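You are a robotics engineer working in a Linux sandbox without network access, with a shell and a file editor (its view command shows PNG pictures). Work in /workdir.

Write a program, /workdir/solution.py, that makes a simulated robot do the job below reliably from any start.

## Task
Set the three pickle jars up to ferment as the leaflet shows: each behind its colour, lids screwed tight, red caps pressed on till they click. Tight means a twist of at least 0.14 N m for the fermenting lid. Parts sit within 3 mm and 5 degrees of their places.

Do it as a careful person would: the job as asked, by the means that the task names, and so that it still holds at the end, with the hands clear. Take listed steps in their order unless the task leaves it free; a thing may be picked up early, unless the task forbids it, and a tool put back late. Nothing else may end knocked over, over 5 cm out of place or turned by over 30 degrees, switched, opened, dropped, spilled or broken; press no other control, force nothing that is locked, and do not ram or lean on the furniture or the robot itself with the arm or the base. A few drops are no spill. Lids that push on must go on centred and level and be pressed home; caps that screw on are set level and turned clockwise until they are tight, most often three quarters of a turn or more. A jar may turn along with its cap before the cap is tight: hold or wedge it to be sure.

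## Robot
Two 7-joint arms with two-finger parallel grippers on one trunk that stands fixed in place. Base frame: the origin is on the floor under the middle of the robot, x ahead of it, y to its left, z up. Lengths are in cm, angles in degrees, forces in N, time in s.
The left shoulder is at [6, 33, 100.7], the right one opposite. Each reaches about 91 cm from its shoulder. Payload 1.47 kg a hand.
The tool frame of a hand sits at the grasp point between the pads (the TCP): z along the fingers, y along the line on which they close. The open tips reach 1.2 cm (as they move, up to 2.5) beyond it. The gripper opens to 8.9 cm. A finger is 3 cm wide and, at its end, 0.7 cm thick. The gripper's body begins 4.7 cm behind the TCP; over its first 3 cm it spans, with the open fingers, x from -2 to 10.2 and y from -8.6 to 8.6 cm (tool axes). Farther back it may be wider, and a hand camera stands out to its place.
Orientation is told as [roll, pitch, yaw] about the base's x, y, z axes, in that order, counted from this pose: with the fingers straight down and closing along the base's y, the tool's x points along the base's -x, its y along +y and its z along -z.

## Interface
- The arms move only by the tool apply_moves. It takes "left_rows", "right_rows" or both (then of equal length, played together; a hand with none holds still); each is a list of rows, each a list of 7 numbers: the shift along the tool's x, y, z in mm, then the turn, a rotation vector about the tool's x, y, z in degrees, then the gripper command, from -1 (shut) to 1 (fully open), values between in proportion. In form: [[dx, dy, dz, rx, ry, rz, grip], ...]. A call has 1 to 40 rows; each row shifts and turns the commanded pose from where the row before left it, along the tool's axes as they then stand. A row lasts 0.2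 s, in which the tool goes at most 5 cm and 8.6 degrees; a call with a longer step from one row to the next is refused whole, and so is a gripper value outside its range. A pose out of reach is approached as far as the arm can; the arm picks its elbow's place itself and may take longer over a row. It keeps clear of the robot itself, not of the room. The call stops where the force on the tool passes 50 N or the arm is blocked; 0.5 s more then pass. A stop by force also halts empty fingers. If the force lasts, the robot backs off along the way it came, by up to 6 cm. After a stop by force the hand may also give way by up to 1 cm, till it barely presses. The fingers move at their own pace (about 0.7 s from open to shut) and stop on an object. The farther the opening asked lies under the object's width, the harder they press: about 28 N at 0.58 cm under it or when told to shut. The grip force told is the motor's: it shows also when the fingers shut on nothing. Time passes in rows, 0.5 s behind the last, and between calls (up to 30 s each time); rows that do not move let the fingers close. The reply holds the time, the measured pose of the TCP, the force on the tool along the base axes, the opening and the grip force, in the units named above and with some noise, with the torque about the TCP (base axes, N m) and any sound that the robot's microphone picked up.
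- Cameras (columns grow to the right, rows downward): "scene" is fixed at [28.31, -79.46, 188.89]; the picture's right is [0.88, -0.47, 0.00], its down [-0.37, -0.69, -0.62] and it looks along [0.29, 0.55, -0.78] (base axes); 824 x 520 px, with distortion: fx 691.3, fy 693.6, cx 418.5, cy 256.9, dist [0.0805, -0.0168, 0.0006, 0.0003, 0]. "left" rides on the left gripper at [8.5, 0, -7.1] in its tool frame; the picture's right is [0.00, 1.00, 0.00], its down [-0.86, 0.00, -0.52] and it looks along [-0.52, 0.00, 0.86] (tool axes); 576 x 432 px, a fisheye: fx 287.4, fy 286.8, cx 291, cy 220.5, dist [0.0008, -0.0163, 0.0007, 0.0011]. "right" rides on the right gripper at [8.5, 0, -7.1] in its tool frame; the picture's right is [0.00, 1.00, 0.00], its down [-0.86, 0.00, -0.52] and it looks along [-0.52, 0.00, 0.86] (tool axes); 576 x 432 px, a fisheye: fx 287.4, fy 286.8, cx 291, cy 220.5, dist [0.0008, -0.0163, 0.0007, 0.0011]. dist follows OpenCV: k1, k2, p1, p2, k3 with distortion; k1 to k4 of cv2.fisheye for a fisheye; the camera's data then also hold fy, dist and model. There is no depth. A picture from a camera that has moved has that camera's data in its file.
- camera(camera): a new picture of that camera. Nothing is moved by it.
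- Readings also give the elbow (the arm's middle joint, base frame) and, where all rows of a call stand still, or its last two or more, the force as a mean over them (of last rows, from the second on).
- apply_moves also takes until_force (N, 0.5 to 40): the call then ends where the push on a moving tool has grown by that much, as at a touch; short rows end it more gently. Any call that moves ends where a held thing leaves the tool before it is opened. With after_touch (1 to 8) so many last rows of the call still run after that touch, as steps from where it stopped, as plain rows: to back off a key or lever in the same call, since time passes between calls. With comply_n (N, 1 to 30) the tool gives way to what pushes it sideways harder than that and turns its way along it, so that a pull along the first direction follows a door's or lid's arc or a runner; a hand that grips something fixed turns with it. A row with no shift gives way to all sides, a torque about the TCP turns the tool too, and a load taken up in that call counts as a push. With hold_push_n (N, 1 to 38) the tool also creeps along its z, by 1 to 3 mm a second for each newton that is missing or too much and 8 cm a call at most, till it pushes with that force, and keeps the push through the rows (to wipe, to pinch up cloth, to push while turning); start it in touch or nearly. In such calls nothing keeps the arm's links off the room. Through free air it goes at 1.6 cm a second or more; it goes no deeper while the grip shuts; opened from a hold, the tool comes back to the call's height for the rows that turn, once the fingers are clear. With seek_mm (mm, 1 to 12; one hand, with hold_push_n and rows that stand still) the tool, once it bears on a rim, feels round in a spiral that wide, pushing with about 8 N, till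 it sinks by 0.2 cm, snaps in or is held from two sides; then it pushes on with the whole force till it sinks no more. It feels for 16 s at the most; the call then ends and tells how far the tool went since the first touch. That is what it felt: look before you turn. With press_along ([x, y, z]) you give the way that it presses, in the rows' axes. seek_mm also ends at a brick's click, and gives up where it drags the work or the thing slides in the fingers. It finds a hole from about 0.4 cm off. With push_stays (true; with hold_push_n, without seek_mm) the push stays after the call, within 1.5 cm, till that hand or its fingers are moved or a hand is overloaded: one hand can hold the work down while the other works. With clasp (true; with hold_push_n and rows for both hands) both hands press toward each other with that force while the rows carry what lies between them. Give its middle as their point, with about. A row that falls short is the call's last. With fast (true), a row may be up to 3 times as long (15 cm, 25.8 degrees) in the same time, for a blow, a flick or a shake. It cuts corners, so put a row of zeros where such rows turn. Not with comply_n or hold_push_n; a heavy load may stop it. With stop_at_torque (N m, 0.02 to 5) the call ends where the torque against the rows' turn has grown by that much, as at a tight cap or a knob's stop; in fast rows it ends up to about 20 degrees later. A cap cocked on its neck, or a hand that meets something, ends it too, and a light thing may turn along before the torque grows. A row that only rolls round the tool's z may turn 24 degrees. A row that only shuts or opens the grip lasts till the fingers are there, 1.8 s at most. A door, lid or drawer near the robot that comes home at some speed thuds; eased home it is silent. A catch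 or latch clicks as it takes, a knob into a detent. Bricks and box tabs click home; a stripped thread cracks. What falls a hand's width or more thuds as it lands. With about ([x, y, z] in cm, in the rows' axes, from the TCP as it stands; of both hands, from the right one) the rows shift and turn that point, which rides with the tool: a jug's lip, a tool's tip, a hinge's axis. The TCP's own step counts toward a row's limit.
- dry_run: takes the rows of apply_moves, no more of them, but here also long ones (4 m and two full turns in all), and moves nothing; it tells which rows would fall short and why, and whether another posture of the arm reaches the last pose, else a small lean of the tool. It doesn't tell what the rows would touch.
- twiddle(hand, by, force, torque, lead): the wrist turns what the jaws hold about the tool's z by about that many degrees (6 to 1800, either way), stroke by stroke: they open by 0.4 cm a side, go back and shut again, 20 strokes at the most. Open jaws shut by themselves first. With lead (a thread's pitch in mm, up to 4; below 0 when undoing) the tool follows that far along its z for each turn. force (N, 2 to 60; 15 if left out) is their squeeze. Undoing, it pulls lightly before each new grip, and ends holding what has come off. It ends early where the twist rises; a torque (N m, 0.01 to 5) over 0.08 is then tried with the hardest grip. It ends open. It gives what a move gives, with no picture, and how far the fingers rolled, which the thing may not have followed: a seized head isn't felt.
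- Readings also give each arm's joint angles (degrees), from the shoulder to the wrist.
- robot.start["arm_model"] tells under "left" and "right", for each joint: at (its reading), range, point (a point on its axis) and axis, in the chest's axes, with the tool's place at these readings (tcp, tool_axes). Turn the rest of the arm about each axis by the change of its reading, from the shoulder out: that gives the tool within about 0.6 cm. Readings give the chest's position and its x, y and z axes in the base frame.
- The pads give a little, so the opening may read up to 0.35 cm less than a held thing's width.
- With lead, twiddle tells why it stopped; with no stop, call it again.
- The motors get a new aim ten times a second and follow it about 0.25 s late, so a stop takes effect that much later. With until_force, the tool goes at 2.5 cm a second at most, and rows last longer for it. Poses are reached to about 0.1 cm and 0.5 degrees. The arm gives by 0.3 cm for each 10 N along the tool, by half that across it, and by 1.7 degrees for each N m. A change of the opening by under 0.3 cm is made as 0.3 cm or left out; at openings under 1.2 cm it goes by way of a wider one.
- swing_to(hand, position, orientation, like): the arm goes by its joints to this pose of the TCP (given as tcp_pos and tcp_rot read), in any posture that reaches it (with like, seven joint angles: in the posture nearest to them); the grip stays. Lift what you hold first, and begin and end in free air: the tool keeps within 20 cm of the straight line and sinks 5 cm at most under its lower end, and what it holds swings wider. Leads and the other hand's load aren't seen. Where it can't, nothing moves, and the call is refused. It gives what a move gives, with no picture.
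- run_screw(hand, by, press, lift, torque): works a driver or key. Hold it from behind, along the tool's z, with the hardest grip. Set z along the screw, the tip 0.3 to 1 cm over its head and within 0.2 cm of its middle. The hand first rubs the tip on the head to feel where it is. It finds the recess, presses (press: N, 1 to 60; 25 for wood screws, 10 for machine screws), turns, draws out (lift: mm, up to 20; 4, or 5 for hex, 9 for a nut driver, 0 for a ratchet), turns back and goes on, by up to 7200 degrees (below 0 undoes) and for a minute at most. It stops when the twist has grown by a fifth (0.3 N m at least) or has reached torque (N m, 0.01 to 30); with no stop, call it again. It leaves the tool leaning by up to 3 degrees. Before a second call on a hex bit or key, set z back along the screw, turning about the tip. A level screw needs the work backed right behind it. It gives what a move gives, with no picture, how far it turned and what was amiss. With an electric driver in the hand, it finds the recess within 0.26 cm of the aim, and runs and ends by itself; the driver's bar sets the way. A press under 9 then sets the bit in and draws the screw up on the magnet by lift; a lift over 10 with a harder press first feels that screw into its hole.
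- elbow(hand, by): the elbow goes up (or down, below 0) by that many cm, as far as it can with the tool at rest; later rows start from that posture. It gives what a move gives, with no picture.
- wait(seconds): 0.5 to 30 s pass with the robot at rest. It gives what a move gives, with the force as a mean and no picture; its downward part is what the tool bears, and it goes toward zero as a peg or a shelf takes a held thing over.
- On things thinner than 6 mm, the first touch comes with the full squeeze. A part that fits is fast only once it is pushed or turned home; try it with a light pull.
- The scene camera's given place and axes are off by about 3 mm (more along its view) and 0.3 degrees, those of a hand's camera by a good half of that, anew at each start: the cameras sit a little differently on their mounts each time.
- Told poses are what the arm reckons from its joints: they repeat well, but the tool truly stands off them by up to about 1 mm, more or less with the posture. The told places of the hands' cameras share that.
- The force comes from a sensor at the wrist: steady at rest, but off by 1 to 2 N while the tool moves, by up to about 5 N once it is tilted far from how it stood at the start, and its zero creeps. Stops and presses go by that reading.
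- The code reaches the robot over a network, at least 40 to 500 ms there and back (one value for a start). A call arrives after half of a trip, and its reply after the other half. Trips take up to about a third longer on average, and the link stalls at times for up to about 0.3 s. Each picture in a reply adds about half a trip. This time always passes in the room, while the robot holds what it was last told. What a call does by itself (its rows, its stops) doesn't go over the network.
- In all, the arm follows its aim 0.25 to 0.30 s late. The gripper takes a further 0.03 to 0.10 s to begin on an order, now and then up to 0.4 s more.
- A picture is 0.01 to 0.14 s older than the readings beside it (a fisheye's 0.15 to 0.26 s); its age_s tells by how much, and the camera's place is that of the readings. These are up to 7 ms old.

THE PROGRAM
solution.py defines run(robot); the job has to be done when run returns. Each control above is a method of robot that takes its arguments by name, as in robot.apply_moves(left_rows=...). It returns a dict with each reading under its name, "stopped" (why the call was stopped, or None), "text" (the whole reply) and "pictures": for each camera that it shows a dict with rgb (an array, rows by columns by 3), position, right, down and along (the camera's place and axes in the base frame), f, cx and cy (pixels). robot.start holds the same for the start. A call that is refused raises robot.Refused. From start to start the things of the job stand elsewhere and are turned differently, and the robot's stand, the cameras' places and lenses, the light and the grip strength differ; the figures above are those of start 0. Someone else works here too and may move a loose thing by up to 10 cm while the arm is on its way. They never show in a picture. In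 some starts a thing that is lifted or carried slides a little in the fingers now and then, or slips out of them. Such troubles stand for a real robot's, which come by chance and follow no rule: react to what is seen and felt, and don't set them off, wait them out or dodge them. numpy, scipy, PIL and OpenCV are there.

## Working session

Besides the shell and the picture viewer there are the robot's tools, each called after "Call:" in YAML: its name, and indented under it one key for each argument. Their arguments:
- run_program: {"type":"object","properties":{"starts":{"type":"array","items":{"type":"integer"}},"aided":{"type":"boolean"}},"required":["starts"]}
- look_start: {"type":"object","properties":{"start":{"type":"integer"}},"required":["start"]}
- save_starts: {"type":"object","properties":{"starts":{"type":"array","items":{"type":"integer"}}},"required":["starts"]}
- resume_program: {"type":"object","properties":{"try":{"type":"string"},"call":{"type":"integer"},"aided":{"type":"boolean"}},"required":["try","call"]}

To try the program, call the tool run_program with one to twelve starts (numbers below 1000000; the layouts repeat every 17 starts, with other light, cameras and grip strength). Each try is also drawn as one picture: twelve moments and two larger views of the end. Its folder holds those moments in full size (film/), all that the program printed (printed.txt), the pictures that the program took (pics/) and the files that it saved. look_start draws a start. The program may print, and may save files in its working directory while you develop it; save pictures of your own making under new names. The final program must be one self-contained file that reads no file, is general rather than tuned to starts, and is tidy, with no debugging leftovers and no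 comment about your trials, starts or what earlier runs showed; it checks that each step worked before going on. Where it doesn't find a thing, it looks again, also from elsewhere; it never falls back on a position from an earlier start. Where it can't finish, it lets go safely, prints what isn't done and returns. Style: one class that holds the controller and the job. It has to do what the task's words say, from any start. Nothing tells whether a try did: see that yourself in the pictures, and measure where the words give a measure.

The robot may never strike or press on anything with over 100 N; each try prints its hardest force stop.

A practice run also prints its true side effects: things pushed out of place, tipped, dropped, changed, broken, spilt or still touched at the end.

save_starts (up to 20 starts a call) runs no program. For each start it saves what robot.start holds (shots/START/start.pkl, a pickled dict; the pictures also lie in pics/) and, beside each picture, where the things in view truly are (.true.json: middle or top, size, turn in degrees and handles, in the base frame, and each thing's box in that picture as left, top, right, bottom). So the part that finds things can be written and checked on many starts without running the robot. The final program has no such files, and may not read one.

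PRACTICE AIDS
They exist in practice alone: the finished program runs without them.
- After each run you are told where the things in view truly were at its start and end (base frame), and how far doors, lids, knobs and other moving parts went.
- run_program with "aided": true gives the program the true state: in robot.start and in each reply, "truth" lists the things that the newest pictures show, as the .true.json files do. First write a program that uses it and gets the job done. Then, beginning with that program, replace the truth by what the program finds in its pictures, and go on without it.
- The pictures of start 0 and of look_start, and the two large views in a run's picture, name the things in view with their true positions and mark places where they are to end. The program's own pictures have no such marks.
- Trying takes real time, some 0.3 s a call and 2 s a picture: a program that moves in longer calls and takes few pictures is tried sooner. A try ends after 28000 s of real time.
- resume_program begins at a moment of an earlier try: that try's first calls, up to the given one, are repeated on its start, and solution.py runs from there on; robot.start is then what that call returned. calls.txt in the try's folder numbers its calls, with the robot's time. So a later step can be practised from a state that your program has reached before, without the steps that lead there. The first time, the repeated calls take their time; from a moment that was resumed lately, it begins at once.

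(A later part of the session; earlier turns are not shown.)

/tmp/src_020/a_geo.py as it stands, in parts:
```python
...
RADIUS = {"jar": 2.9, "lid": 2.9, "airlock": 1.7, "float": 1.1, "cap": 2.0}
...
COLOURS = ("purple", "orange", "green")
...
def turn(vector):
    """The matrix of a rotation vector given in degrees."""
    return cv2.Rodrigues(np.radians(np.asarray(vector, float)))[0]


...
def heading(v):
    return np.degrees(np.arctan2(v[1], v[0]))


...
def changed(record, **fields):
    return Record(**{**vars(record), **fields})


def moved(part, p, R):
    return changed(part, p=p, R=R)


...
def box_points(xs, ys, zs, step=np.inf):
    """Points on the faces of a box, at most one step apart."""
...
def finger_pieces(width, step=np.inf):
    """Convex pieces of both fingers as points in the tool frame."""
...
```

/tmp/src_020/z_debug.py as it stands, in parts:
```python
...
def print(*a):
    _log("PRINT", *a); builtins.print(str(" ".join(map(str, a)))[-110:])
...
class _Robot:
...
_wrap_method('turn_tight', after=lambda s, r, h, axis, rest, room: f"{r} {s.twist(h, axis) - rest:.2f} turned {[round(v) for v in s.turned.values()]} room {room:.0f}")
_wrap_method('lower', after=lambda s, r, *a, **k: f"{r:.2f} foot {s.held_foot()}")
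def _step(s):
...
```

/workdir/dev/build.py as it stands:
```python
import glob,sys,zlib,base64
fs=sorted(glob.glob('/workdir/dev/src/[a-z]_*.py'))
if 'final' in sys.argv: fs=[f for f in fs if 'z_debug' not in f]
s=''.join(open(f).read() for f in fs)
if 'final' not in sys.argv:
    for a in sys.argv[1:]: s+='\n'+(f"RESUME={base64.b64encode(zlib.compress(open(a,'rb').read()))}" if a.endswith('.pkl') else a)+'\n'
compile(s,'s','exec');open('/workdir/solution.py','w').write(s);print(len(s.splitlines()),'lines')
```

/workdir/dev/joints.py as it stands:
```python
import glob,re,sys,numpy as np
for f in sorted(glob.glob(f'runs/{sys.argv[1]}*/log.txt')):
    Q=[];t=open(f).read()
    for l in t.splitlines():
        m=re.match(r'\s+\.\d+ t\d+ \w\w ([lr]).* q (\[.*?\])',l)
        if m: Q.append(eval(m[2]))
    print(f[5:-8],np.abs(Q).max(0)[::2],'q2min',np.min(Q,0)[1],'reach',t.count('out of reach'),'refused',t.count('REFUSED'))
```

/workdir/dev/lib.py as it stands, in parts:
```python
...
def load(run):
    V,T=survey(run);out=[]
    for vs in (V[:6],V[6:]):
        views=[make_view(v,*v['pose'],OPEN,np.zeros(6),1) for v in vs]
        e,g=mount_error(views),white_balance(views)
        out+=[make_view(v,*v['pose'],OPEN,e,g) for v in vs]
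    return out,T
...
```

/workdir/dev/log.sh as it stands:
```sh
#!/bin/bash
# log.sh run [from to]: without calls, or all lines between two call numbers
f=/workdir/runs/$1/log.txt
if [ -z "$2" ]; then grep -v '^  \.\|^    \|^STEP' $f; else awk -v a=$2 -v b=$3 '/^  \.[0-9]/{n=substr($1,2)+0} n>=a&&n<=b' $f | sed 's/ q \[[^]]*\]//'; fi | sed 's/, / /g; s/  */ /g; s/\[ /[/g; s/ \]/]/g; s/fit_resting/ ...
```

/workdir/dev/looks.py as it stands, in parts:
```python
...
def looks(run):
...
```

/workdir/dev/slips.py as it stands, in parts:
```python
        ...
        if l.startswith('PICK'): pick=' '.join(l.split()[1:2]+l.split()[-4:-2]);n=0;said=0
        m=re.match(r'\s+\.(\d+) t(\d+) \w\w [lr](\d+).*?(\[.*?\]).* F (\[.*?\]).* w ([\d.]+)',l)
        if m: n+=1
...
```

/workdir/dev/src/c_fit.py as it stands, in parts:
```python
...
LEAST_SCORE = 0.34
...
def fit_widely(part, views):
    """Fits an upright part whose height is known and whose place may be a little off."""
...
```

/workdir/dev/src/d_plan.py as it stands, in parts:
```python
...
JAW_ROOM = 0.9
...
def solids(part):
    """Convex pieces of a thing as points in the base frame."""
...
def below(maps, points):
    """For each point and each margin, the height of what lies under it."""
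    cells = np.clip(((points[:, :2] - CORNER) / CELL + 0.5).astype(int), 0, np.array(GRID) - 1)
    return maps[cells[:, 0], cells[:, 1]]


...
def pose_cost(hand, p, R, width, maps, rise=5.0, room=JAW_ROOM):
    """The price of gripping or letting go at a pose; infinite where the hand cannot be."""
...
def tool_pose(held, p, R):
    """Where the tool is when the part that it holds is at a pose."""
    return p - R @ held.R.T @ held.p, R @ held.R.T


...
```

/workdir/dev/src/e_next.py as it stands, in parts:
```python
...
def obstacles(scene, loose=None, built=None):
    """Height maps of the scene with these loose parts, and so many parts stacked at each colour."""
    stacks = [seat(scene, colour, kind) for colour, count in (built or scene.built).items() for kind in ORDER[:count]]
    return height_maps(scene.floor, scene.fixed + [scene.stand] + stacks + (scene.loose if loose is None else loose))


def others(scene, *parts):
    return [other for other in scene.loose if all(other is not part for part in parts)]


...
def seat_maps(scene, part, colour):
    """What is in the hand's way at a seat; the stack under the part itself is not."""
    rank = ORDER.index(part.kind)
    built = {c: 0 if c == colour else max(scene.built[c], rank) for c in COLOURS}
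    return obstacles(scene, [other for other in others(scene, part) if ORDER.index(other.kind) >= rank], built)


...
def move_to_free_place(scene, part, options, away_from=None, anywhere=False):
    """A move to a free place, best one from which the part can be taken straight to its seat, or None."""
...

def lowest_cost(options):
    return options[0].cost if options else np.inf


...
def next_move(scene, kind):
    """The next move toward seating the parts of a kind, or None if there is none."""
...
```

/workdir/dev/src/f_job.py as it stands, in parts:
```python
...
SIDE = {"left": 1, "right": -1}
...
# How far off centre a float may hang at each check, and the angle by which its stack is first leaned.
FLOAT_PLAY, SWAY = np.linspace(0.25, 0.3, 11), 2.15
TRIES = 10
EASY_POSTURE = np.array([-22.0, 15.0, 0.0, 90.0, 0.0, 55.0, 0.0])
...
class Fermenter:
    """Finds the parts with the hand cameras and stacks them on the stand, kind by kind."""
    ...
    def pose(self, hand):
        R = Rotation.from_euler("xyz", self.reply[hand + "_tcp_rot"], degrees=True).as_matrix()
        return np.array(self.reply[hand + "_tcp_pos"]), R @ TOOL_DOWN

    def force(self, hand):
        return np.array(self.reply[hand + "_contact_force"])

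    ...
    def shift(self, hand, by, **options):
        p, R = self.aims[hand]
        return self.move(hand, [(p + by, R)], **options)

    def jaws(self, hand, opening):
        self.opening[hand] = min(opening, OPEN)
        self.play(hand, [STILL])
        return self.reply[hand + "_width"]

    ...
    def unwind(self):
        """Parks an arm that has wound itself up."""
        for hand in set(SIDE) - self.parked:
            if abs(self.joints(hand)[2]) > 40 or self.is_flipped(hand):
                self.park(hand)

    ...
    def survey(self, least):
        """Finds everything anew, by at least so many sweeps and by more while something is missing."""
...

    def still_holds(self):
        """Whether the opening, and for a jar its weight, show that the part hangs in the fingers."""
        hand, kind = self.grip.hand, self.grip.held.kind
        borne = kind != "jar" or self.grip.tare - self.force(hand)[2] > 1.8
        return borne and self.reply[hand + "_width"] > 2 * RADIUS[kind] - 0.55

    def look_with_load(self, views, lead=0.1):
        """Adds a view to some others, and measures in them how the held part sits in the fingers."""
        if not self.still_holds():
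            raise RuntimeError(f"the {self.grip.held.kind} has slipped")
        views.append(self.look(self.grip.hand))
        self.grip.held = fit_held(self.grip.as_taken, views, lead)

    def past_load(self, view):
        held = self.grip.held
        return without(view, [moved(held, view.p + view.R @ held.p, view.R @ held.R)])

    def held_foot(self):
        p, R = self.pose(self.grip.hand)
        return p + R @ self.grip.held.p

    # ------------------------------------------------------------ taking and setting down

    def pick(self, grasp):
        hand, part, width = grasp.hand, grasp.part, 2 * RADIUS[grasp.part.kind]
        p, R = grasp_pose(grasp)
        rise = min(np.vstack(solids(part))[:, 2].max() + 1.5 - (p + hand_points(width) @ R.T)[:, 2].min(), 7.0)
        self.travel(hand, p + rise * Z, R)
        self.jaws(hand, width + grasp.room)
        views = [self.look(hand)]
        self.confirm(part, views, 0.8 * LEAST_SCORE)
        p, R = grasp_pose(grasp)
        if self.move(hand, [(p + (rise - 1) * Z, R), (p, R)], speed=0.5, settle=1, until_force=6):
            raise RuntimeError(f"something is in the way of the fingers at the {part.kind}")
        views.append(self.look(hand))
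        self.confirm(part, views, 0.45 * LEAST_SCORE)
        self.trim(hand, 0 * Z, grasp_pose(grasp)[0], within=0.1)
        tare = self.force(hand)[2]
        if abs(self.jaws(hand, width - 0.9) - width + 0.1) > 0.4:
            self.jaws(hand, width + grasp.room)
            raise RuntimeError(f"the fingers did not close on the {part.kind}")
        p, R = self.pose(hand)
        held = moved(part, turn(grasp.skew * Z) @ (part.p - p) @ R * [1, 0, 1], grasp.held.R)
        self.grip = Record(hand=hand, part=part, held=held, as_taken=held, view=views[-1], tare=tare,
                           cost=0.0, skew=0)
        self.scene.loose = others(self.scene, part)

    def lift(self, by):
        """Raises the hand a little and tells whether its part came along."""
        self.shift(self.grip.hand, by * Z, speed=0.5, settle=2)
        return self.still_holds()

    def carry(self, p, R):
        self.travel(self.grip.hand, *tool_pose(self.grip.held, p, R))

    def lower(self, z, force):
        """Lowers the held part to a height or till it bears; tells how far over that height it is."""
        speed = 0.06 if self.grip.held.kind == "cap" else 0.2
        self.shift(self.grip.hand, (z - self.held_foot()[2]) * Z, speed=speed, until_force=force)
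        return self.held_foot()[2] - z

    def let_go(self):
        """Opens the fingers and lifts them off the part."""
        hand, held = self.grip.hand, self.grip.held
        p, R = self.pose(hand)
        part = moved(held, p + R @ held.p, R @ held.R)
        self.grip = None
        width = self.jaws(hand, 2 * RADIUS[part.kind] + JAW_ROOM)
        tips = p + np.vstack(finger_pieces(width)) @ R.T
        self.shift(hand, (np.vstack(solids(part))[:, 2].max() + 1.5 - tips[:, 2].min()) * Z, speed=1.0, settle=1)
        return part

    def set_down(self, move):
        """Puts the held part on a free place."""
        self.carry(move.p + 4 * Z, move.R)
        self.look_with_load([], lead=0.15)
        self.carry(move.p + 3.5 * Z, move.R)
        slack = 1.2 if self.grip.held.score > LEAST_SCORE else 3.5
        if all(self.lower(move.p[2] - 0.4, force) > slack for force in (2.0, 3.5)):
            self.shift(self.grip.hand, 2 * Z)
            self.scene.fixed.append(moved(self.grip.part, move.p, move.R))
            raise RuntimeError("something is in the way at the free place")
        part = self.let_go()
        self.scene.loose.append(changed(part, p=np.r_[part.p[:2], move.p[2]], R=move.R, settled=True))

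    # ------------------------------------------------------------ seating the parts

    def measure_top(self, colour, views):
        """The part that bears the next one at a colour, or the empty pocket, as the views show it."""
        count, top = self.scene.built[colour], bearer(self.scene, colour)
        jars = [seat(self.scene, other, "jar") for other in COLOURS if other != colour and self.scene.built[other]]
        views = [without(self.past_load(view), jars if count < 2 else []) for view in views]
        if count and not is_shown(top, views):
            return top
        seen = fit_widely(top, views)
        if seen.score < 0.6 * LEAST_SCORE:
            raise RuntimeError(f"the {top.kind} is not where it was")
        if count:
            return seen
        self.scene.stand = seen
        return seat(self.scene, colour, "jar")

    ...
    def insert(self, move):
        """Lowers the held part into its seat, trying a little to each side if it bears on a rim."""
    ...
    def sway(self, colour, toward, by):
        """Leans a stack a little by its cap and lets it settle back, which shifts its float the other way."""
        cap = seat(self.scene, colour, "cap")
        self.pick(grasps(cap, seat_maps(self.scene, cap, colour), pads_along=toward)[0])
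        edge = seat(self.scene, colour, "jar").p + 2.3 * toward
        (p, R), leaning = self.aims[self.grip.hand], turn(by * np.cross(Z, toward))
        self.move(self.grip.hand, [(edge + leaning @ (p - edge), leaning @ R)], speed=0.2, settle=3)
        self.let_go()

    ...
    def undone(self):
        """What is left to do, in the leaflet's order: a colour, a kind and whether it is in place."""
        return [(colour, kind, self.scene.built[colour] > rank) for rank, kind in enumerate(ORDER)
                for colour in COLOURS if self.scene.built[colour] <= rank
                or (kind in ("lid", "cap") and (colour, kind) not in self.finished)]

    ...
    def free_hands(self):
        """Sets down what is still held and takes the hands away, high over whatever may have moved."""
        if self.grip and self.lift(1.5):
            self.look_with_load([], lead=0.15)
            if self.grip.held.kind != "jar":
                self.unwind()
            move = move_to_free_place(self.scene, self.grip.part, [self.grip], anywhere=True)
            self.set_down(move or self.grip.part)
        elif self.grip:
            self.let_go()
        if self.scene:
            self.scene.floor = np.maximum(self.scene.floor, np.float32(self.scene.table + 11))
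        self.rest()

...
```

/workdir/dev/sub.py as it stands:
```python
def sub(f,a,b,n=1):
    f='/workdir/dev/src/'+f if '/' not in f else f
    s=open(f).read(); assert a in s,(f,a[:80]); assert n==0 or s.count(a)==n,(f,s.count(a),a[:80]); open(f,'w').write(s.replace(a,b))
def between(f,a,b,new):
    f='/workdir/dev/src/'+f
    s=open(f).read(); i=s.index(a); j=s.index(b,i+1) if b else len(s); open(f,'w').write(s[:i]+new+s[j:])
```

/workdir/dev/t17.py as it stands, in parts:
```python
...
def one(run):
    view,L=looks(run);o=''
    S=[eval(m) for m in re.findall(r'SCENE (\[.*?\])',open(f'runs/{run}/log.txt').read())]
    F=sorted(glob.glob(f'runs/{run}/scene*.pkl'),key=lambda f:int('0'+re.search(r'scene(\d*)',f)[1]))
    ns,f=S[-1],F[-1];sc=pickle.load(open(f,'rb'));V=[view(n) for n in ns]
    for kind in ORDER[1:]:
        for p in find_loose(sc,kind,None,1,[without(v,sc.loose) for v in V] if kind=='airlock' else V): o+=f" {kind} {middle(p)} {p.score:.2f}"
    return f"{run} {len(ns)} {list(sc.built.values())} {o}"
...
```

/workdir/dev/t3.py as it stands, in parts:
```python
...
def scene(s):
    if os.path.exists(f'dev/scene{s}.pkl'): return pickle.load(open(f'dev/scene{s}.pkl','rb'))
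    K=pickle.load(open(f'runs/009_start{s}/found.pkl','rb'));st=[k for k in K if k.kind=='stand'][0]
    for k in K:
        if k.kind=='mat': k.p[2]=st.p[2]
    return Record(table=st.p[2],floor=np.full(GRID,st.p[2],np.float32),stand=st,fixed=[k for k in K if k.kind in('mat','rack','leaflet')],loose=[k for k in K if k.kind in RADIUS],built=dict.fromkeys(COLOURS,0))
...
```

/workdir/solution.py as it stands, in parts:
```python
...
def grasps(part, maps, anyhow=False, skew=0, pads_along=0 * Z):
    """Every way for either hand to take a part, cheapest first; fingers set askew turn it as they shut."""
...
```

```bash
cd /workdir && export OMP_NUM_THREADS=1 && cat > dev/t23.py <<'E'
# float offset right after release beside the first inspection
import sys,re; sys.path.insert(0,'dev')
from looks import *
first={l[:3]:[eval(re.findall(r'\(.*?\)',c)[0]) for c in l.split('|')] for l in open('/tmp/off.txt')}
rows=[]
for run in [os.path.basename(r) for a in sys.argv[1:] for r in sorted(glob.glob('runs/'+a+'*'))]:
    if run[-3:] not in first: continue
    view,L=looks(run);txt=open(f'runs/{run}/log.txt').read();F={}
    for tag,part,ns,start,T in L:
        if tag=='rest' and part.kind=='float' and hasattr(part,'stacked'):
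            v=view(ns[-1]);a=fit_widely(changed(start,kind='airlock',p=start.p-4.5*Z),[v])
            i=txt.index(f'fw #{ns[-1]} float');lean=re.findall(r'PICK float .* (\w+) lean (\d+)',txt[:i])[-1]
            F[part.p[1]]=((part.p-a.p)[:2]*10,lean,a.p)
    for k,y in enumerate(sorted(F)[::-1]):
        d,lean,p=F[y];c=COLOURS[k]
        blk=re.findall(r'PICK cap [^\n]* (\w+) lean (\d+)(?:(?!PICK).)*?LINE_UP '+c+r'((?:(?!PICK).)*)',txt,re.S)[0]
        blk2=blk[2][:blk[2].index('fw #',blk[2].index('PRESS'))] if 'PRESS' in blk[2] else ''
        Fs=np.array([eval(x) for x in re.findall(r' F (\[.*?\])',blk2)] or [[0,0,0]])
        rows.append((np.hypot(*first[run[-3:]][k]),run[-3:],c[0],d.round(1),np.array(first[run[-3:]][k]),lean[0][0]+lean[1],'cap',blk[0][0]+blk[1],'Fxy %.1f Fz %.0f'%(np.linalg.norm((Fs-Fs[0])[:,:2],axis=1).max(),Fs[:,2].max()),'lowers',blk2.count('lower')))
rows.sort(key=lambda r:-r[0])
for r in rows[:22]+rows[-8:]: print(*r[1:])
print(np.percentile([np.hypot(*r[3]) for r in rows],[50,75,90,100]),np.percentile([np.hypot(*(r[3]-r[4])) for r in rows],[50,75,90,100]))
E
python3 dev/t23.py 028 030
```

```text
228 o [-1.7  3.1] [-1.7  3.2] r34 cap l16 Fxy 1.4 Fz 12 lowers 1
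233 o [-1.   1.1] [-3.   0.5] r24 cap r24 Fxy 1.7 Fz 17 lowers 1
253 o [-2.7  1.3] [-2.9  0.9] r44 cap r24 Fxy 2.1 Fz 22 lowers 1
236 o [-0.7  1.9] [-2.1  1.9] r44 cap r24 Fxy 1.3 Fz 20 lowers 1
247 g [ 2.  -2.5] [ 1.7 -2.1] r24 cap r16 Fxy 1.3 Fz 20 lowers 1
246 p [-0.7  1.9] [-1.8  1.9] l12 cap l8 Fxy 1.8 Fz 16 lowers 1
241 o [ 0.1 -2. ] [-0.9 -2.4] r24 cap r24 Fxy 1.9 Fz 19 lowers 1
255 g [-0.6 -1.2] [-1.8 -1.8] r90 cap r16 Fxy 1.4 Fz 18 lowers 1
253 p [-0.5  2.7] [-1.5  2. ] l34 cap l16 Fxy 1.8 Fz 12 lowers 1
238 o [-0.7 -1.6] [-1.4 -2. ] r24 cap r24 Fxy 0.0 Fz 0 lowers 0
273 o [ 0.1 -0.1] [-2.3  0.7] l12 cap l8 Fxy 1.8 Fz 26 lowers 1
244 o [ 1.1 -0.1] [ 2.1 -0.2] r34 cap l8 Fxy 1.4 Fz 18 lowers 1
233 g [ 1.  -2.1] [ 0.7 -1.9] r24 cap r16 Fxy 2.0 Fz 23 lowers 1
231 o [0.8 0.4] [-1.7  0.9] l24 cap r24 Fxy 1.7 Fz 13 lowers 1
273 g [0.8 1.9] [-0.2  1.9] r90 cap l32 Fxy 1.5 Fz 25 lowers 1
240 o [-0.2 -0.9] [-1.7  0.8] l44 cap l8 Fxy 0.9 Fz 26 lowers 1
238 p [-0.4 -0.1] [-1.7  0.3] l24 cap l24 Fxy 2.4 Fz 20 lowers 1
255 p [ 0.4 -1.4] [-0.2 -1.7] l24 cap l24 Fxy 1.5 Fz 14 lowers 1
256 g [-1.2  0.7] [-1.3  1. ] r90 cap l32 Fxy 1.8 Fz 24 lowers 1
244 g [-0.4 -1.7] [-0.3 -1.5] r24 cap l16 Fxy 2.2 Fz 22 lowers 1
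236 g [-0.2 -1.4] [-0.2 -1.5] r24 cap r16 Fxy 0.5 Fz 12 lowers 1
234 g [0.1 0.4] [0.9 1.2] r24 cap r24 Fxy 2.0 Fz 26 lowers 1
232 p [0.2 0. ] [-0.3  0.1] l12 cap l24 Fxy 2.2 Fz 19 lowers 1
247 o [ 0.4 -0.2] [ 0.3 -0.1] r82 cap l16 Fxy 2.4 Fz 24 lowers 1
232 g [ 0.3 -0.1] [-0.  -0.3] r12 cap r16 Fxy 2.1 Fz 19 lowers 1
233 p [0.2 0.3] [0.  0.3] l12 cap l16 Fxy 2.2 Fz 15 lowers 1
246 g [0.4 1.6] [ 0.1 -0.2] r24 cap r24 Fxy 2.0 Fz 20 lowers 1
237 g [ 0.2 -0.1] [0.  0.2] r12 cap r16 Fxy 1.6 Fz 24 lowers 1
246 o [-0.4 -0.1] [-0.1  0.1] r44 cap l16 Fxy 1.0 Fz 20 lowers 1
255 o [0.5 0.5] [0. 0.] r24 cap r24 Fxy 1.9 Fz 24 lowers 1
[0.78 1.46 2.02 3.54] [0.63 1.1  1.53 2.55]
```

```bash
cd /workdir && export OMP_NUM_THREADS=1 && python3 - <<'E'
import sys; sys.path.insert(0,'dev')
from sub import *
sub('f_job.py','np.linspace(0.25, 0.3, 11)','np.linspace(0.22, 0.29, 13)')
between('f_job.py','    def still_holds(self','    def look_with_load','''    def still_holds(self):
        return self.reply[self.grip.hand + "_width"] > 2 * RADIUS[self.grip.held.kind] - 0.55

''')
between('f_job.py','    def held_foot(self','    # ------------------------------------------------------------ taking','''    def load(self):
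        """The held part in the base frame."""
        (p, R), held = self.pose(self.grip.hand), self.grip.held
        return moved(held, p + R @ held.p, R @ held.R)

''')
sub('f_job.py','self.held_foot()','self.load().p',0)
sub('z_debug.py','s.held_foot()','s.load().p',0)
between('f_job.py','    def lift(self','    def carry(self','''    def lift(self, by):
        """Raises the hand a little; the opening, and for a jar the weight, tell whether its part came along."""
        self.shift(self.grip.hand, by * Z, speed=0.5, settle=2)
        weight = self.grip.tare - self.force(self.grip.hand)[2]
        return self.still_holds() and (self.grip.held.kind != "jar" or weight > 1.8)

''')
between('f_job.py','    def let_go(self','    # ------------------------------------------------------------ seating','''    def let_go(self):
        """Opens the fingers and lifts them off the part."""
        hand, part, self.grip = self.grip.hand, self.load(), None
        width = self.jaws(hand, 2 * RADIUS[part.kind] + JAW_ROOM)
        p, R = self.pose(hand)
        tips = p + np.vstack(finger_pieces(width)) @ R.T
        self.shift(hand, (np.vstack(solids(part))[:, 2].max() + 1.5 - tips[:, 2].min()) * Z, speed=1.0, settle=1)
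        return part

    def land(self, place):
        """Lowers the held part onto the free place under it and lets go."""
        slack = 1.2 if self.grip.held.score > LEAST_SCORE else 3.5
        if all(self.lower(place.p[2] - 0.4, force) > slack for force in (2.0, 3.5)):
            self.shift(self.grip.hand, Z)
            self.scene.fixed.append(moved(self.grip.part, place.p, place.R))
            raise RuntimeError("something is in the way at the free place")
        part = self.let_go()
        self.scene.loose.append(changed(part, p=np.r_[part.p[:2], place.p[2]], R=place.R, settled=True))

    def set_down(self, place):
        """Carries the held part to a free place and leaves it there."""
        over = place.p + (0.9 if self.grip.held.kind == "jar" else 3.8) * Z
        self.carry(over, place.R)
        self.look_with_load([], lead=0.15)
        self.carry(over, place.R)
        self.land(place)

    def put_away(self):
        """Frees a hand: a jar goes onto the nearest level ground, another part onto a free place."""
        if not self.still_holds():
            return self.let_go()
        self.look_with_load([], lead=0.15)
        if self.grip.held.kind == "jar":
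            place = nearest_rest(self.scene, self.grip, self.load())
            if np.linalg.norm((place.p - self.load().p)[:2]) < 0.2:
                return self.land(place)
            self.lift(0.6)
        else:
            self.lift(1.5)
            self.unwind()
            place = move_to_free_place(self.scene, self.grip.part, [self.grip], anywhere=True) or self.grip.part
        return self.set_down(place)

''')
between('f_job.py','        if self.grip and self.lift(1.5):','        if self.scene:\n            self.scene.floor','''        if self.grip:
            self.put_away()
''')
sub('e_next.py','''def lowest_cost(''','''def nearest_rest(scene, grip, jar):
    """The nearest level ground on which a held jar can be left, or else the place that it came from."""
    maps, R = obstacles(scene), turn(heading(jar.R[:, 0]) * Z)
    sole = box_points((-2.9, 2.9), (-2.9, 2.9), (0, 0), 0.5) @ R.T
    for step in sorted(box_points((-14, 14), (-14, 14), (0, 0), 1.01)[::2], key=np.linalg.norm):
        ground = below(maps, jar.p + step + sole)[:, 0]
        p = np.r_[(jar.p + step)[:2], ground.max()]
        if np.ptp(ground) < 0.1 and p[2] < scene.table + 1.5:
            if pose_cost(grip.hand, *tool_pose(grip.held, p, R), 2 * RADIUS["jar"], maps) < np.inf:
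                return Record(p=p, R=R)
    return grip.part


def lowest_cost(''')
sub('f_job.py','TRIES = 10','TRIES = 14')
E
python3 dev/build.py STATES=1; cat > /tmp/a.py <<'E'
import sys,re,time; sys.path.insert(0,'dev')
from looks import *
for run,n in (('030_start241',63),('030_start241',155),('030_start244',39),('030_start244',140),('030_start243',144)):
    view,L=looks(run);N=sorted(int(re.findall(r'\d+',f)[-1]) for f in glob.glob(f'runs/{run}/state*.pkl'))
    sc=pickle.load(open(f'runs/{run}/state{max(k for k in N if k<n)}.pkl','rb'))['scene'];v=view(n);w=[l[1] for l in L if l[0]=='held' and l[2]==[n]][0]
    sc.loose=[p for p in sc.loose if p.colour!=w.colour];held=moved(w,(w.p-v.p)@v.R,v.R.T@w.R);t=time.time()
    print(w.p,nearest_rest(sc,Record(hand='left',held=held,part=w),w).p,time.time()-t)
E
python3 /tmp/a.py
```

```text
1901 lines
[68.84 44.73 76.13] [68.84 44.73 74.95] 0.02732086181640625
[67.99 43.73 76.25] [67.99 43.73 74.95] 0.021555662155151367
[74.11 45.07 76.39] [74.11 45.07 75.02] 0.022361040115356445
[73.86 52.64 76.42] [73.86 52.64 75.03] 0.032267093658447266
[58.48 16.15 75.42] [58.48 16.15 73.98] 0.03347015380859375
```

```bash
cd /workdir && ls runs/030_start241/state* runs/030_start243/state* | tr '\n' ' ' | cut -c1-900; cat > dev/x2.py <<'E'
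def run(robot):
    import zlib, base64
    S=pickle.loads(zlib.decompress(base64.b64decode(RESUME))); robot.start.setdefault('arm_model', S['models'])
    f = Fermenter(_Robot(robot)); vars(f).update(S)
    g=next_move(f.scene,'jar').grasp; h=g.hand
    f.grip=Record(hand=h,part=g.part,held=g.held,as_taken=g.held,view=None,tare=0,cost=0.0,skew=0); f.scene.loose=others(f.scene,g.part)
    f.aims={k:f.pose(k) for k in SIDE}; f.opening[h]=4.9; f.parked={'right'}
    try:
        f.free_hands(); f.survey(1)
        while f.undone()[0][1]=='jar': f.step()
    except Exception: print("CRASH", traceback.format_exc())
E
python3 dev/build.py $(ls runs/030_start241/state5*.pkl | grep 'state5.\.pkl') "$(cat dev/x2.py)"
```

```text
runs/030_start241/state143.pkl runs/030_start241/state239.pkl runs/030_start241/state261.pkl runs/030_start241/state285.pkl runs/030_start241/state29.pkl runs/030_start241/state309.pkl runs/030_start241/state341.pkl runs/030_start241/state358.pkl runs/030_start241/state396.pkl runs/030_start241/state418.pkl runs/030_start241/state469.pkl runs/030_start241/state493.pkl runs/030_start241/state51.pkl runs/030_start241/state516.pkl runs/030_start241/state542.pkl runs/030_start241/state564.pkl runs/030_start241/state586.pkl runs/030_start241/state604.pkl runs/030_start241/state632.pkl runs/030_start241/state660.pkl runs/030_start243/state116.pkl runs/030_start243/state133.pkl runs/030_start243/state455.pkl runs/030_start243/state69.pkl runs/030_start243/state775.pkl runs/030_start243/state92.pkl 
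1913 lines
```

Call:
resume_program:
  try: "030_start241"
  call: 61

```text
start 241: the program ran to its end; ended at 389 s after 90 calls; force stops 0; side effects: none; picture: runs/031_start241/film.png
truly, at the start (base frame, cm): jar stand middle [68.3, 5.8, 75.7], turned -93.0 degrees; red cabbage jar middle [75.1, 26.1, 80.0], turned 164.0 degrees; airlock middle [58.0, -5.9, 78.7], turned -123.0 degrees; airlock float middle [51.1, -2.2, 75.8], turned 172.0 degrees; carrot jar middle [72.0, 45.1, 80.0], turned -84.0 degrees; airlock middle [69.1, -27.5, 76.7], turned 73.0 degrees; airlock float middle [68.5, -22.0, 76.8], turned -90.0 degrees; gherkin jar middle [73.0, 36.0, 80.0], turned -84.0 degrees; airlock middle [81.7, -5.0, 78.7], turned 117.0 degrees; airlock float middle [76.0, -34.5, 76.8], turned 81.0 degrees; fermenting lid middle [60.1, 43.9, 76.3], turned -84.0 degrees; dust cap middle [61.0, -14.5, 75.7], turned -90.0 degrees; fermenting lid middle [61.0, 34.8, 76.3], turned -84.0 degrees; dust cap middle [61.3, -23.3, 75.7], turned -104.0 degrees; fermenting lid middle [62.0, 25.6, 76.3], turned -84.0 degrees; dust cap middle [62.3, -38.7, 74.7], turned -29.0 degrees
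truly, at the end (base frame, cm): jar stand middle [68.3, 5.8, 75.7], turned -93.0 degrees; red cabbage jar middle [69.9, 13.8, 80.0], turned -93.0 degrees; airlock middle [58.0, -5.9, 78.7], turned -123.0 degrees; airlock float middle [51.1, -2.2, 75.8], turned 172.0 degrees; carrot jar middle [69.6, 5.7, 80.0], turned -93.0 degrees; airlock middle [69.1, -27.5, 76.7], turned 73.0 degrees; airlock float middle [68.5, -22.0, 76.8], turned -90.0 degrees; gherkin jar middle [69.2, -2.6, 80.0], turned -93.0 degrees; airlock middle [81.7, -5.0, 78.7], turned 117.0 degrees; airlock float middle [76.0, -34.5, 76.8], turned 81.0 degrees; fermenting lid middle [60.1, 43.9, 76.3], turned -84.0 degrees; dust cap middle [61.0, -14.5, 75.7], turned -90.0 degrees; fermenting lid middle [61.0, 34.8, 76.3], turned -84.0 degrees; dust cap middle [61.3, -23.3, 75.7], turned -104.0 degrees; fermenting lid middle [62.0, 25.6, 76.3], turned -84.0 degrees; dust cap middle [62.3, -38.7, 74.7], turned -29.0 degrees
```

```bash
cd /workdir && W=150 dev/log.sh 031_start241 0 8; grep PRINT runs/031_start241/log.txt; cat dev/slips.py; python3 dev/slips.py 030 | cut -c1-200; python3 dev/joints.py 030
```

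```text
 fh #1 orangejar [68.88 44.64 80.06] sc .71 tilt .8 slid [-.19 .08 1.98] .3
 .2 t152 ap l3 until=2.0 [68.93 44.68 84.83] [.2 7.8 96.0] F [-.7 .2 .5] T [-.01 -.09 .01] w 5.44 in row 3 (left hand): the force on the tool changed 
 lower .62 foot [68.83 44.58 75.17]
 .3 t153 ap l1 [68.98 44.84 84.83] [.2 7.8 96.0] F [.2 .6 -.2] T [-.08 .02 .0] w 6.72 
 .4 t155 ap l5 [68.94 44.76 88.77] [.2 7.8 96.0] F [-.2 .8 -.4] T [-.12 -.03 .01] w 6.72 
 .5 t161 ap l29 [61.05 56.14 103.95] [.3 9.8 -157.8] F [.2 .3 -.2] T [-.04 .03 .01] w 6.72 
 .6 t162 sw l0 [61. 56. 103.95] [.3 9.8 -157.9] F [-.1 .1 -.4] T [-.02 -.03 .0] w 6.72 
 .7 t168 ap l26 [63.86 7.55 103.69] [-.2 24.8 156.4] F [.1 .3 -.4] T [-.04 .0 -.01] w 6.72 
 .8 t169 ap l2 [63.88 7.66 103.98] [.0 25.1 156.2] F [.0 .1 -.5] T [-.03 -.03 .0] w 6.72 
import re,glob,sys,numpy as np
for f in sorted(glob.glob('runs/0*/log.txt')):
    if f[5:8]<sys.argv[1]: continue
    pick='';n=0;said=0
    for l in open(f):
        if l.startswith('PICK'): pick=' '.join(l.split()[1:2]+l.split()[-4:-2]);n=0;said=0
        m=re.match(r'\s+\.(\d+) t(\d+) \w\w [lr](\d+).*?(\[.*?\]).* F (\[.*?\]).* w ([\d.]+)',l)
        if m: n+=1
        if m and 'left the tool' in l: print(f[5:-8],pick,'OUT call',m[1],'+%d'%n,m[4],re.search(r'row \d+',l)[0],'of',m[3])
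        if 'has left the fingers' in l: print(f[5:-8],pick,'GONE +%d'%n)
        m=re.search(r'fit_held #(\d+).* sc ([\d.]+).*slid \[(.*?)\] (\S+)',l)
        if m and not said:
            s=np.linalg.norm([float(x) for x in m[3].split()])
            if s>.35: print(f[5:-8],pick,'slid %.1f'%s,m[4],'sc',m[2],'+%d'%n,*re.findall(r'ERR \[.*?\] ttilt \d+',l));said=1
030_start240 orangejar lean 16 slid 0.5 0.0 sc 0.67 +7
030_start241 orangejar lean 8 slid 2.2 -0.2 sc 0.73 +7
030_start241 orangejar lean 16 slid 1.1 -0.0 sc 0.63 +7
030_start243 greenjar lean 32 slid 1.6 5.6 sc 0.56 +8
030_start244 greenjar lean 8 slid 1.2 0.0 sc 0.60 +7
030_start244 orangejar lean 16 slid 1.3 -0.0 sc 0.64 +9
030_start245 cap lean 24 slid 0.4 -2.5 sc 0.85 +10
030_start246 float lean 44 slid 1.0 -13.1 sc 0.62 +10
030_start253 orangejar lean 16 slid 0.4 0.0 sc 0.65 +7
030_start253 greenjar lean 16 slid 0.6 0.0 sc 0.60 +7
030_start256 cap lean 8 slid 0.4 -0.0 sc 0.77 +7
031_start241  slid 2.0 0.3 sc 0.71 +0
030_start240 [ 89  87 168 159] q2min -14 reach 0 refused 0
030_start241 [ 78 111 176 176] q2min -29 reach 0 refused 0
030_start242 [ 92 103 169 172] q2min -14 reach 0 refused 0
030_start243 [ 90 112  57 141] q2min -30 reach 0 refused 0
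030_start244 [ 90  92 173 168] q2min -30 reach 0 refused 0
030_start245 [ 91 111 175 175] q2min -14 reach 0 refused 0
030_start246 [ 82  96 168 169] q2min -17 reach 0 refused 0
030_start247 [105 128 174 176] q2min -14 reach 0 refused 0
030_start253 [ 93 110 172 175] q2min -14 reach 0 refused 0
030_start255 [ 89 105 172 173] q2min -14 reach 0 refused 0
030_start256 [ 86  86 167 162] q2min -14 reach 0 refused 0
030_start273 [ 86  87 167 163] q2min -14 reach 0 refused 0
```

```bash
cd /workdir && export OMP_NUM_THREADS=1 && python3 - <<'E'
import sys; sys.path.insert(0,'dev')
from sub import *
between('f_job.py','    def put_away(self','    # ------------------------------------------------------------ seating','''    def put_away(self):
        """Frees a hand. A jar goes back, or onto the nearest level ground if it has slid or cannot get back."""
        grip = self.grip
        if not self.still_holds():
            return self.let_go()
        self.look_with_load([], lead=0.15)
        if grip.held.kind == "jar":
            stranded = grip.turned_back or np.linalg.norm(grip.held.p - grip.as_taken.p) > 0.8
            place, grip.turned_back = nearest_rest(self.scene, grip, self.load() if stranded else grip.part), True
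            if np.linalg.norm((place.p - self.load().p)[:2]) < 0.3:
                return self.land(place)
            self.lift(0.6)
        else:
            self.lift(1.5)
            self.unwind()
            place = move_to_free_place(self.scene, grip.part, [grip], anywhere=True) or grip.part
        return self.set_down(place)

''')
sub('f_job.py','cost=0.0, skew=0)','cost=0.0, skew=0, turned_back=False)')
sub('e_next.py','"""The nearest level ground on which a held jar can be left, or else the place that it came from."""','"""The level ground nearest to a pose on which a held jar can be left, or else the place that it came from."""')
sub('f_job.py','''        if abs(self.jaws(hand, width - 0.9) - width + 0.1) > 0.4:
            self.jaws(hand, width + grasp.room)
            raise RuntimeError(f"the fingers did not close on the {part.kind}")
''','''        self.close_on(hand, part.kind)
''')
sub('f_job.py','''            if abs(self.jaws(hand, width - 0.9) - width + 0.1) > 0.4:
                raise RuntimeError("the fingers did not close on the lid")
''','''            self.close_on(hand, "lid")
''')
sub('f_job.py','''    def pick(self''','''    def close_on(self, hand, kind):
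        """Shuts the fingers on a part; they open again if they do not stop at its width."""
        width, before = 2 * RADIUS[kind], self.opening[hand]
        if abs(self.jaws(hand, width - 0.9) - width + 0.1) > 0.4:
            self.jaws(hand, before)
            raise RuntimeError(f"the fingers did not close on the {kind}")

    def pick(self''')
sub('f_job.py','''        self.pick(grasps(cap, seat_maps(self.scene, cap, colour), pads_along=toward)[0])
''','''        options = grasps(cap, seat_maps(self.scene, cap, colour), pads_along=toward)
        if not options:
            return
        self.pick(options[0])
''')
E
python3 dev/build.py final; python3 -m pyflakes solution.py 2>&1 | head; python3 - <<'E'
import ast,re
s=open('/workdir/solution.py').read();t=ast.parse(s)
names=[n.name for n in ast.walk(t) if isinstance(n,ast.FunctionDef)]+[x.id for n in t.body if isinstance(n,ast.Assign) for x in ast.walk(n.targets[0]) if isinstance(x,ast.Name)]
print([n for n in names if len(re.findall(r'\b'+n+r'\b',s))<2]);print(max(map(len,s.splitlines())),[i+1 for i,l in enumerate(s.splitlines()) if len(l)>120])
for f in ast.walk(t):
    if isinstance(f,ast.FunctionDef):
        st={x.id for x in ast.walk(f) if isinstance(x,ast.Name) and isinstance(x.ctx,ast.Store)}|{a.arg for a in f.args.args};ld={x.id for x in ast.walk(f) if isinstance(x,ast.Name) and isinstance(x.ctx,ast.Load)}
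        if st-ld-{'_'}: print(f.name,st-ld)
E
python3 dev/build.py STATES=1
```

```text
1801 lines
python3.13: No module named pyflakes
['__init__']
119 []
confirm {'self'}
1910 lines
```

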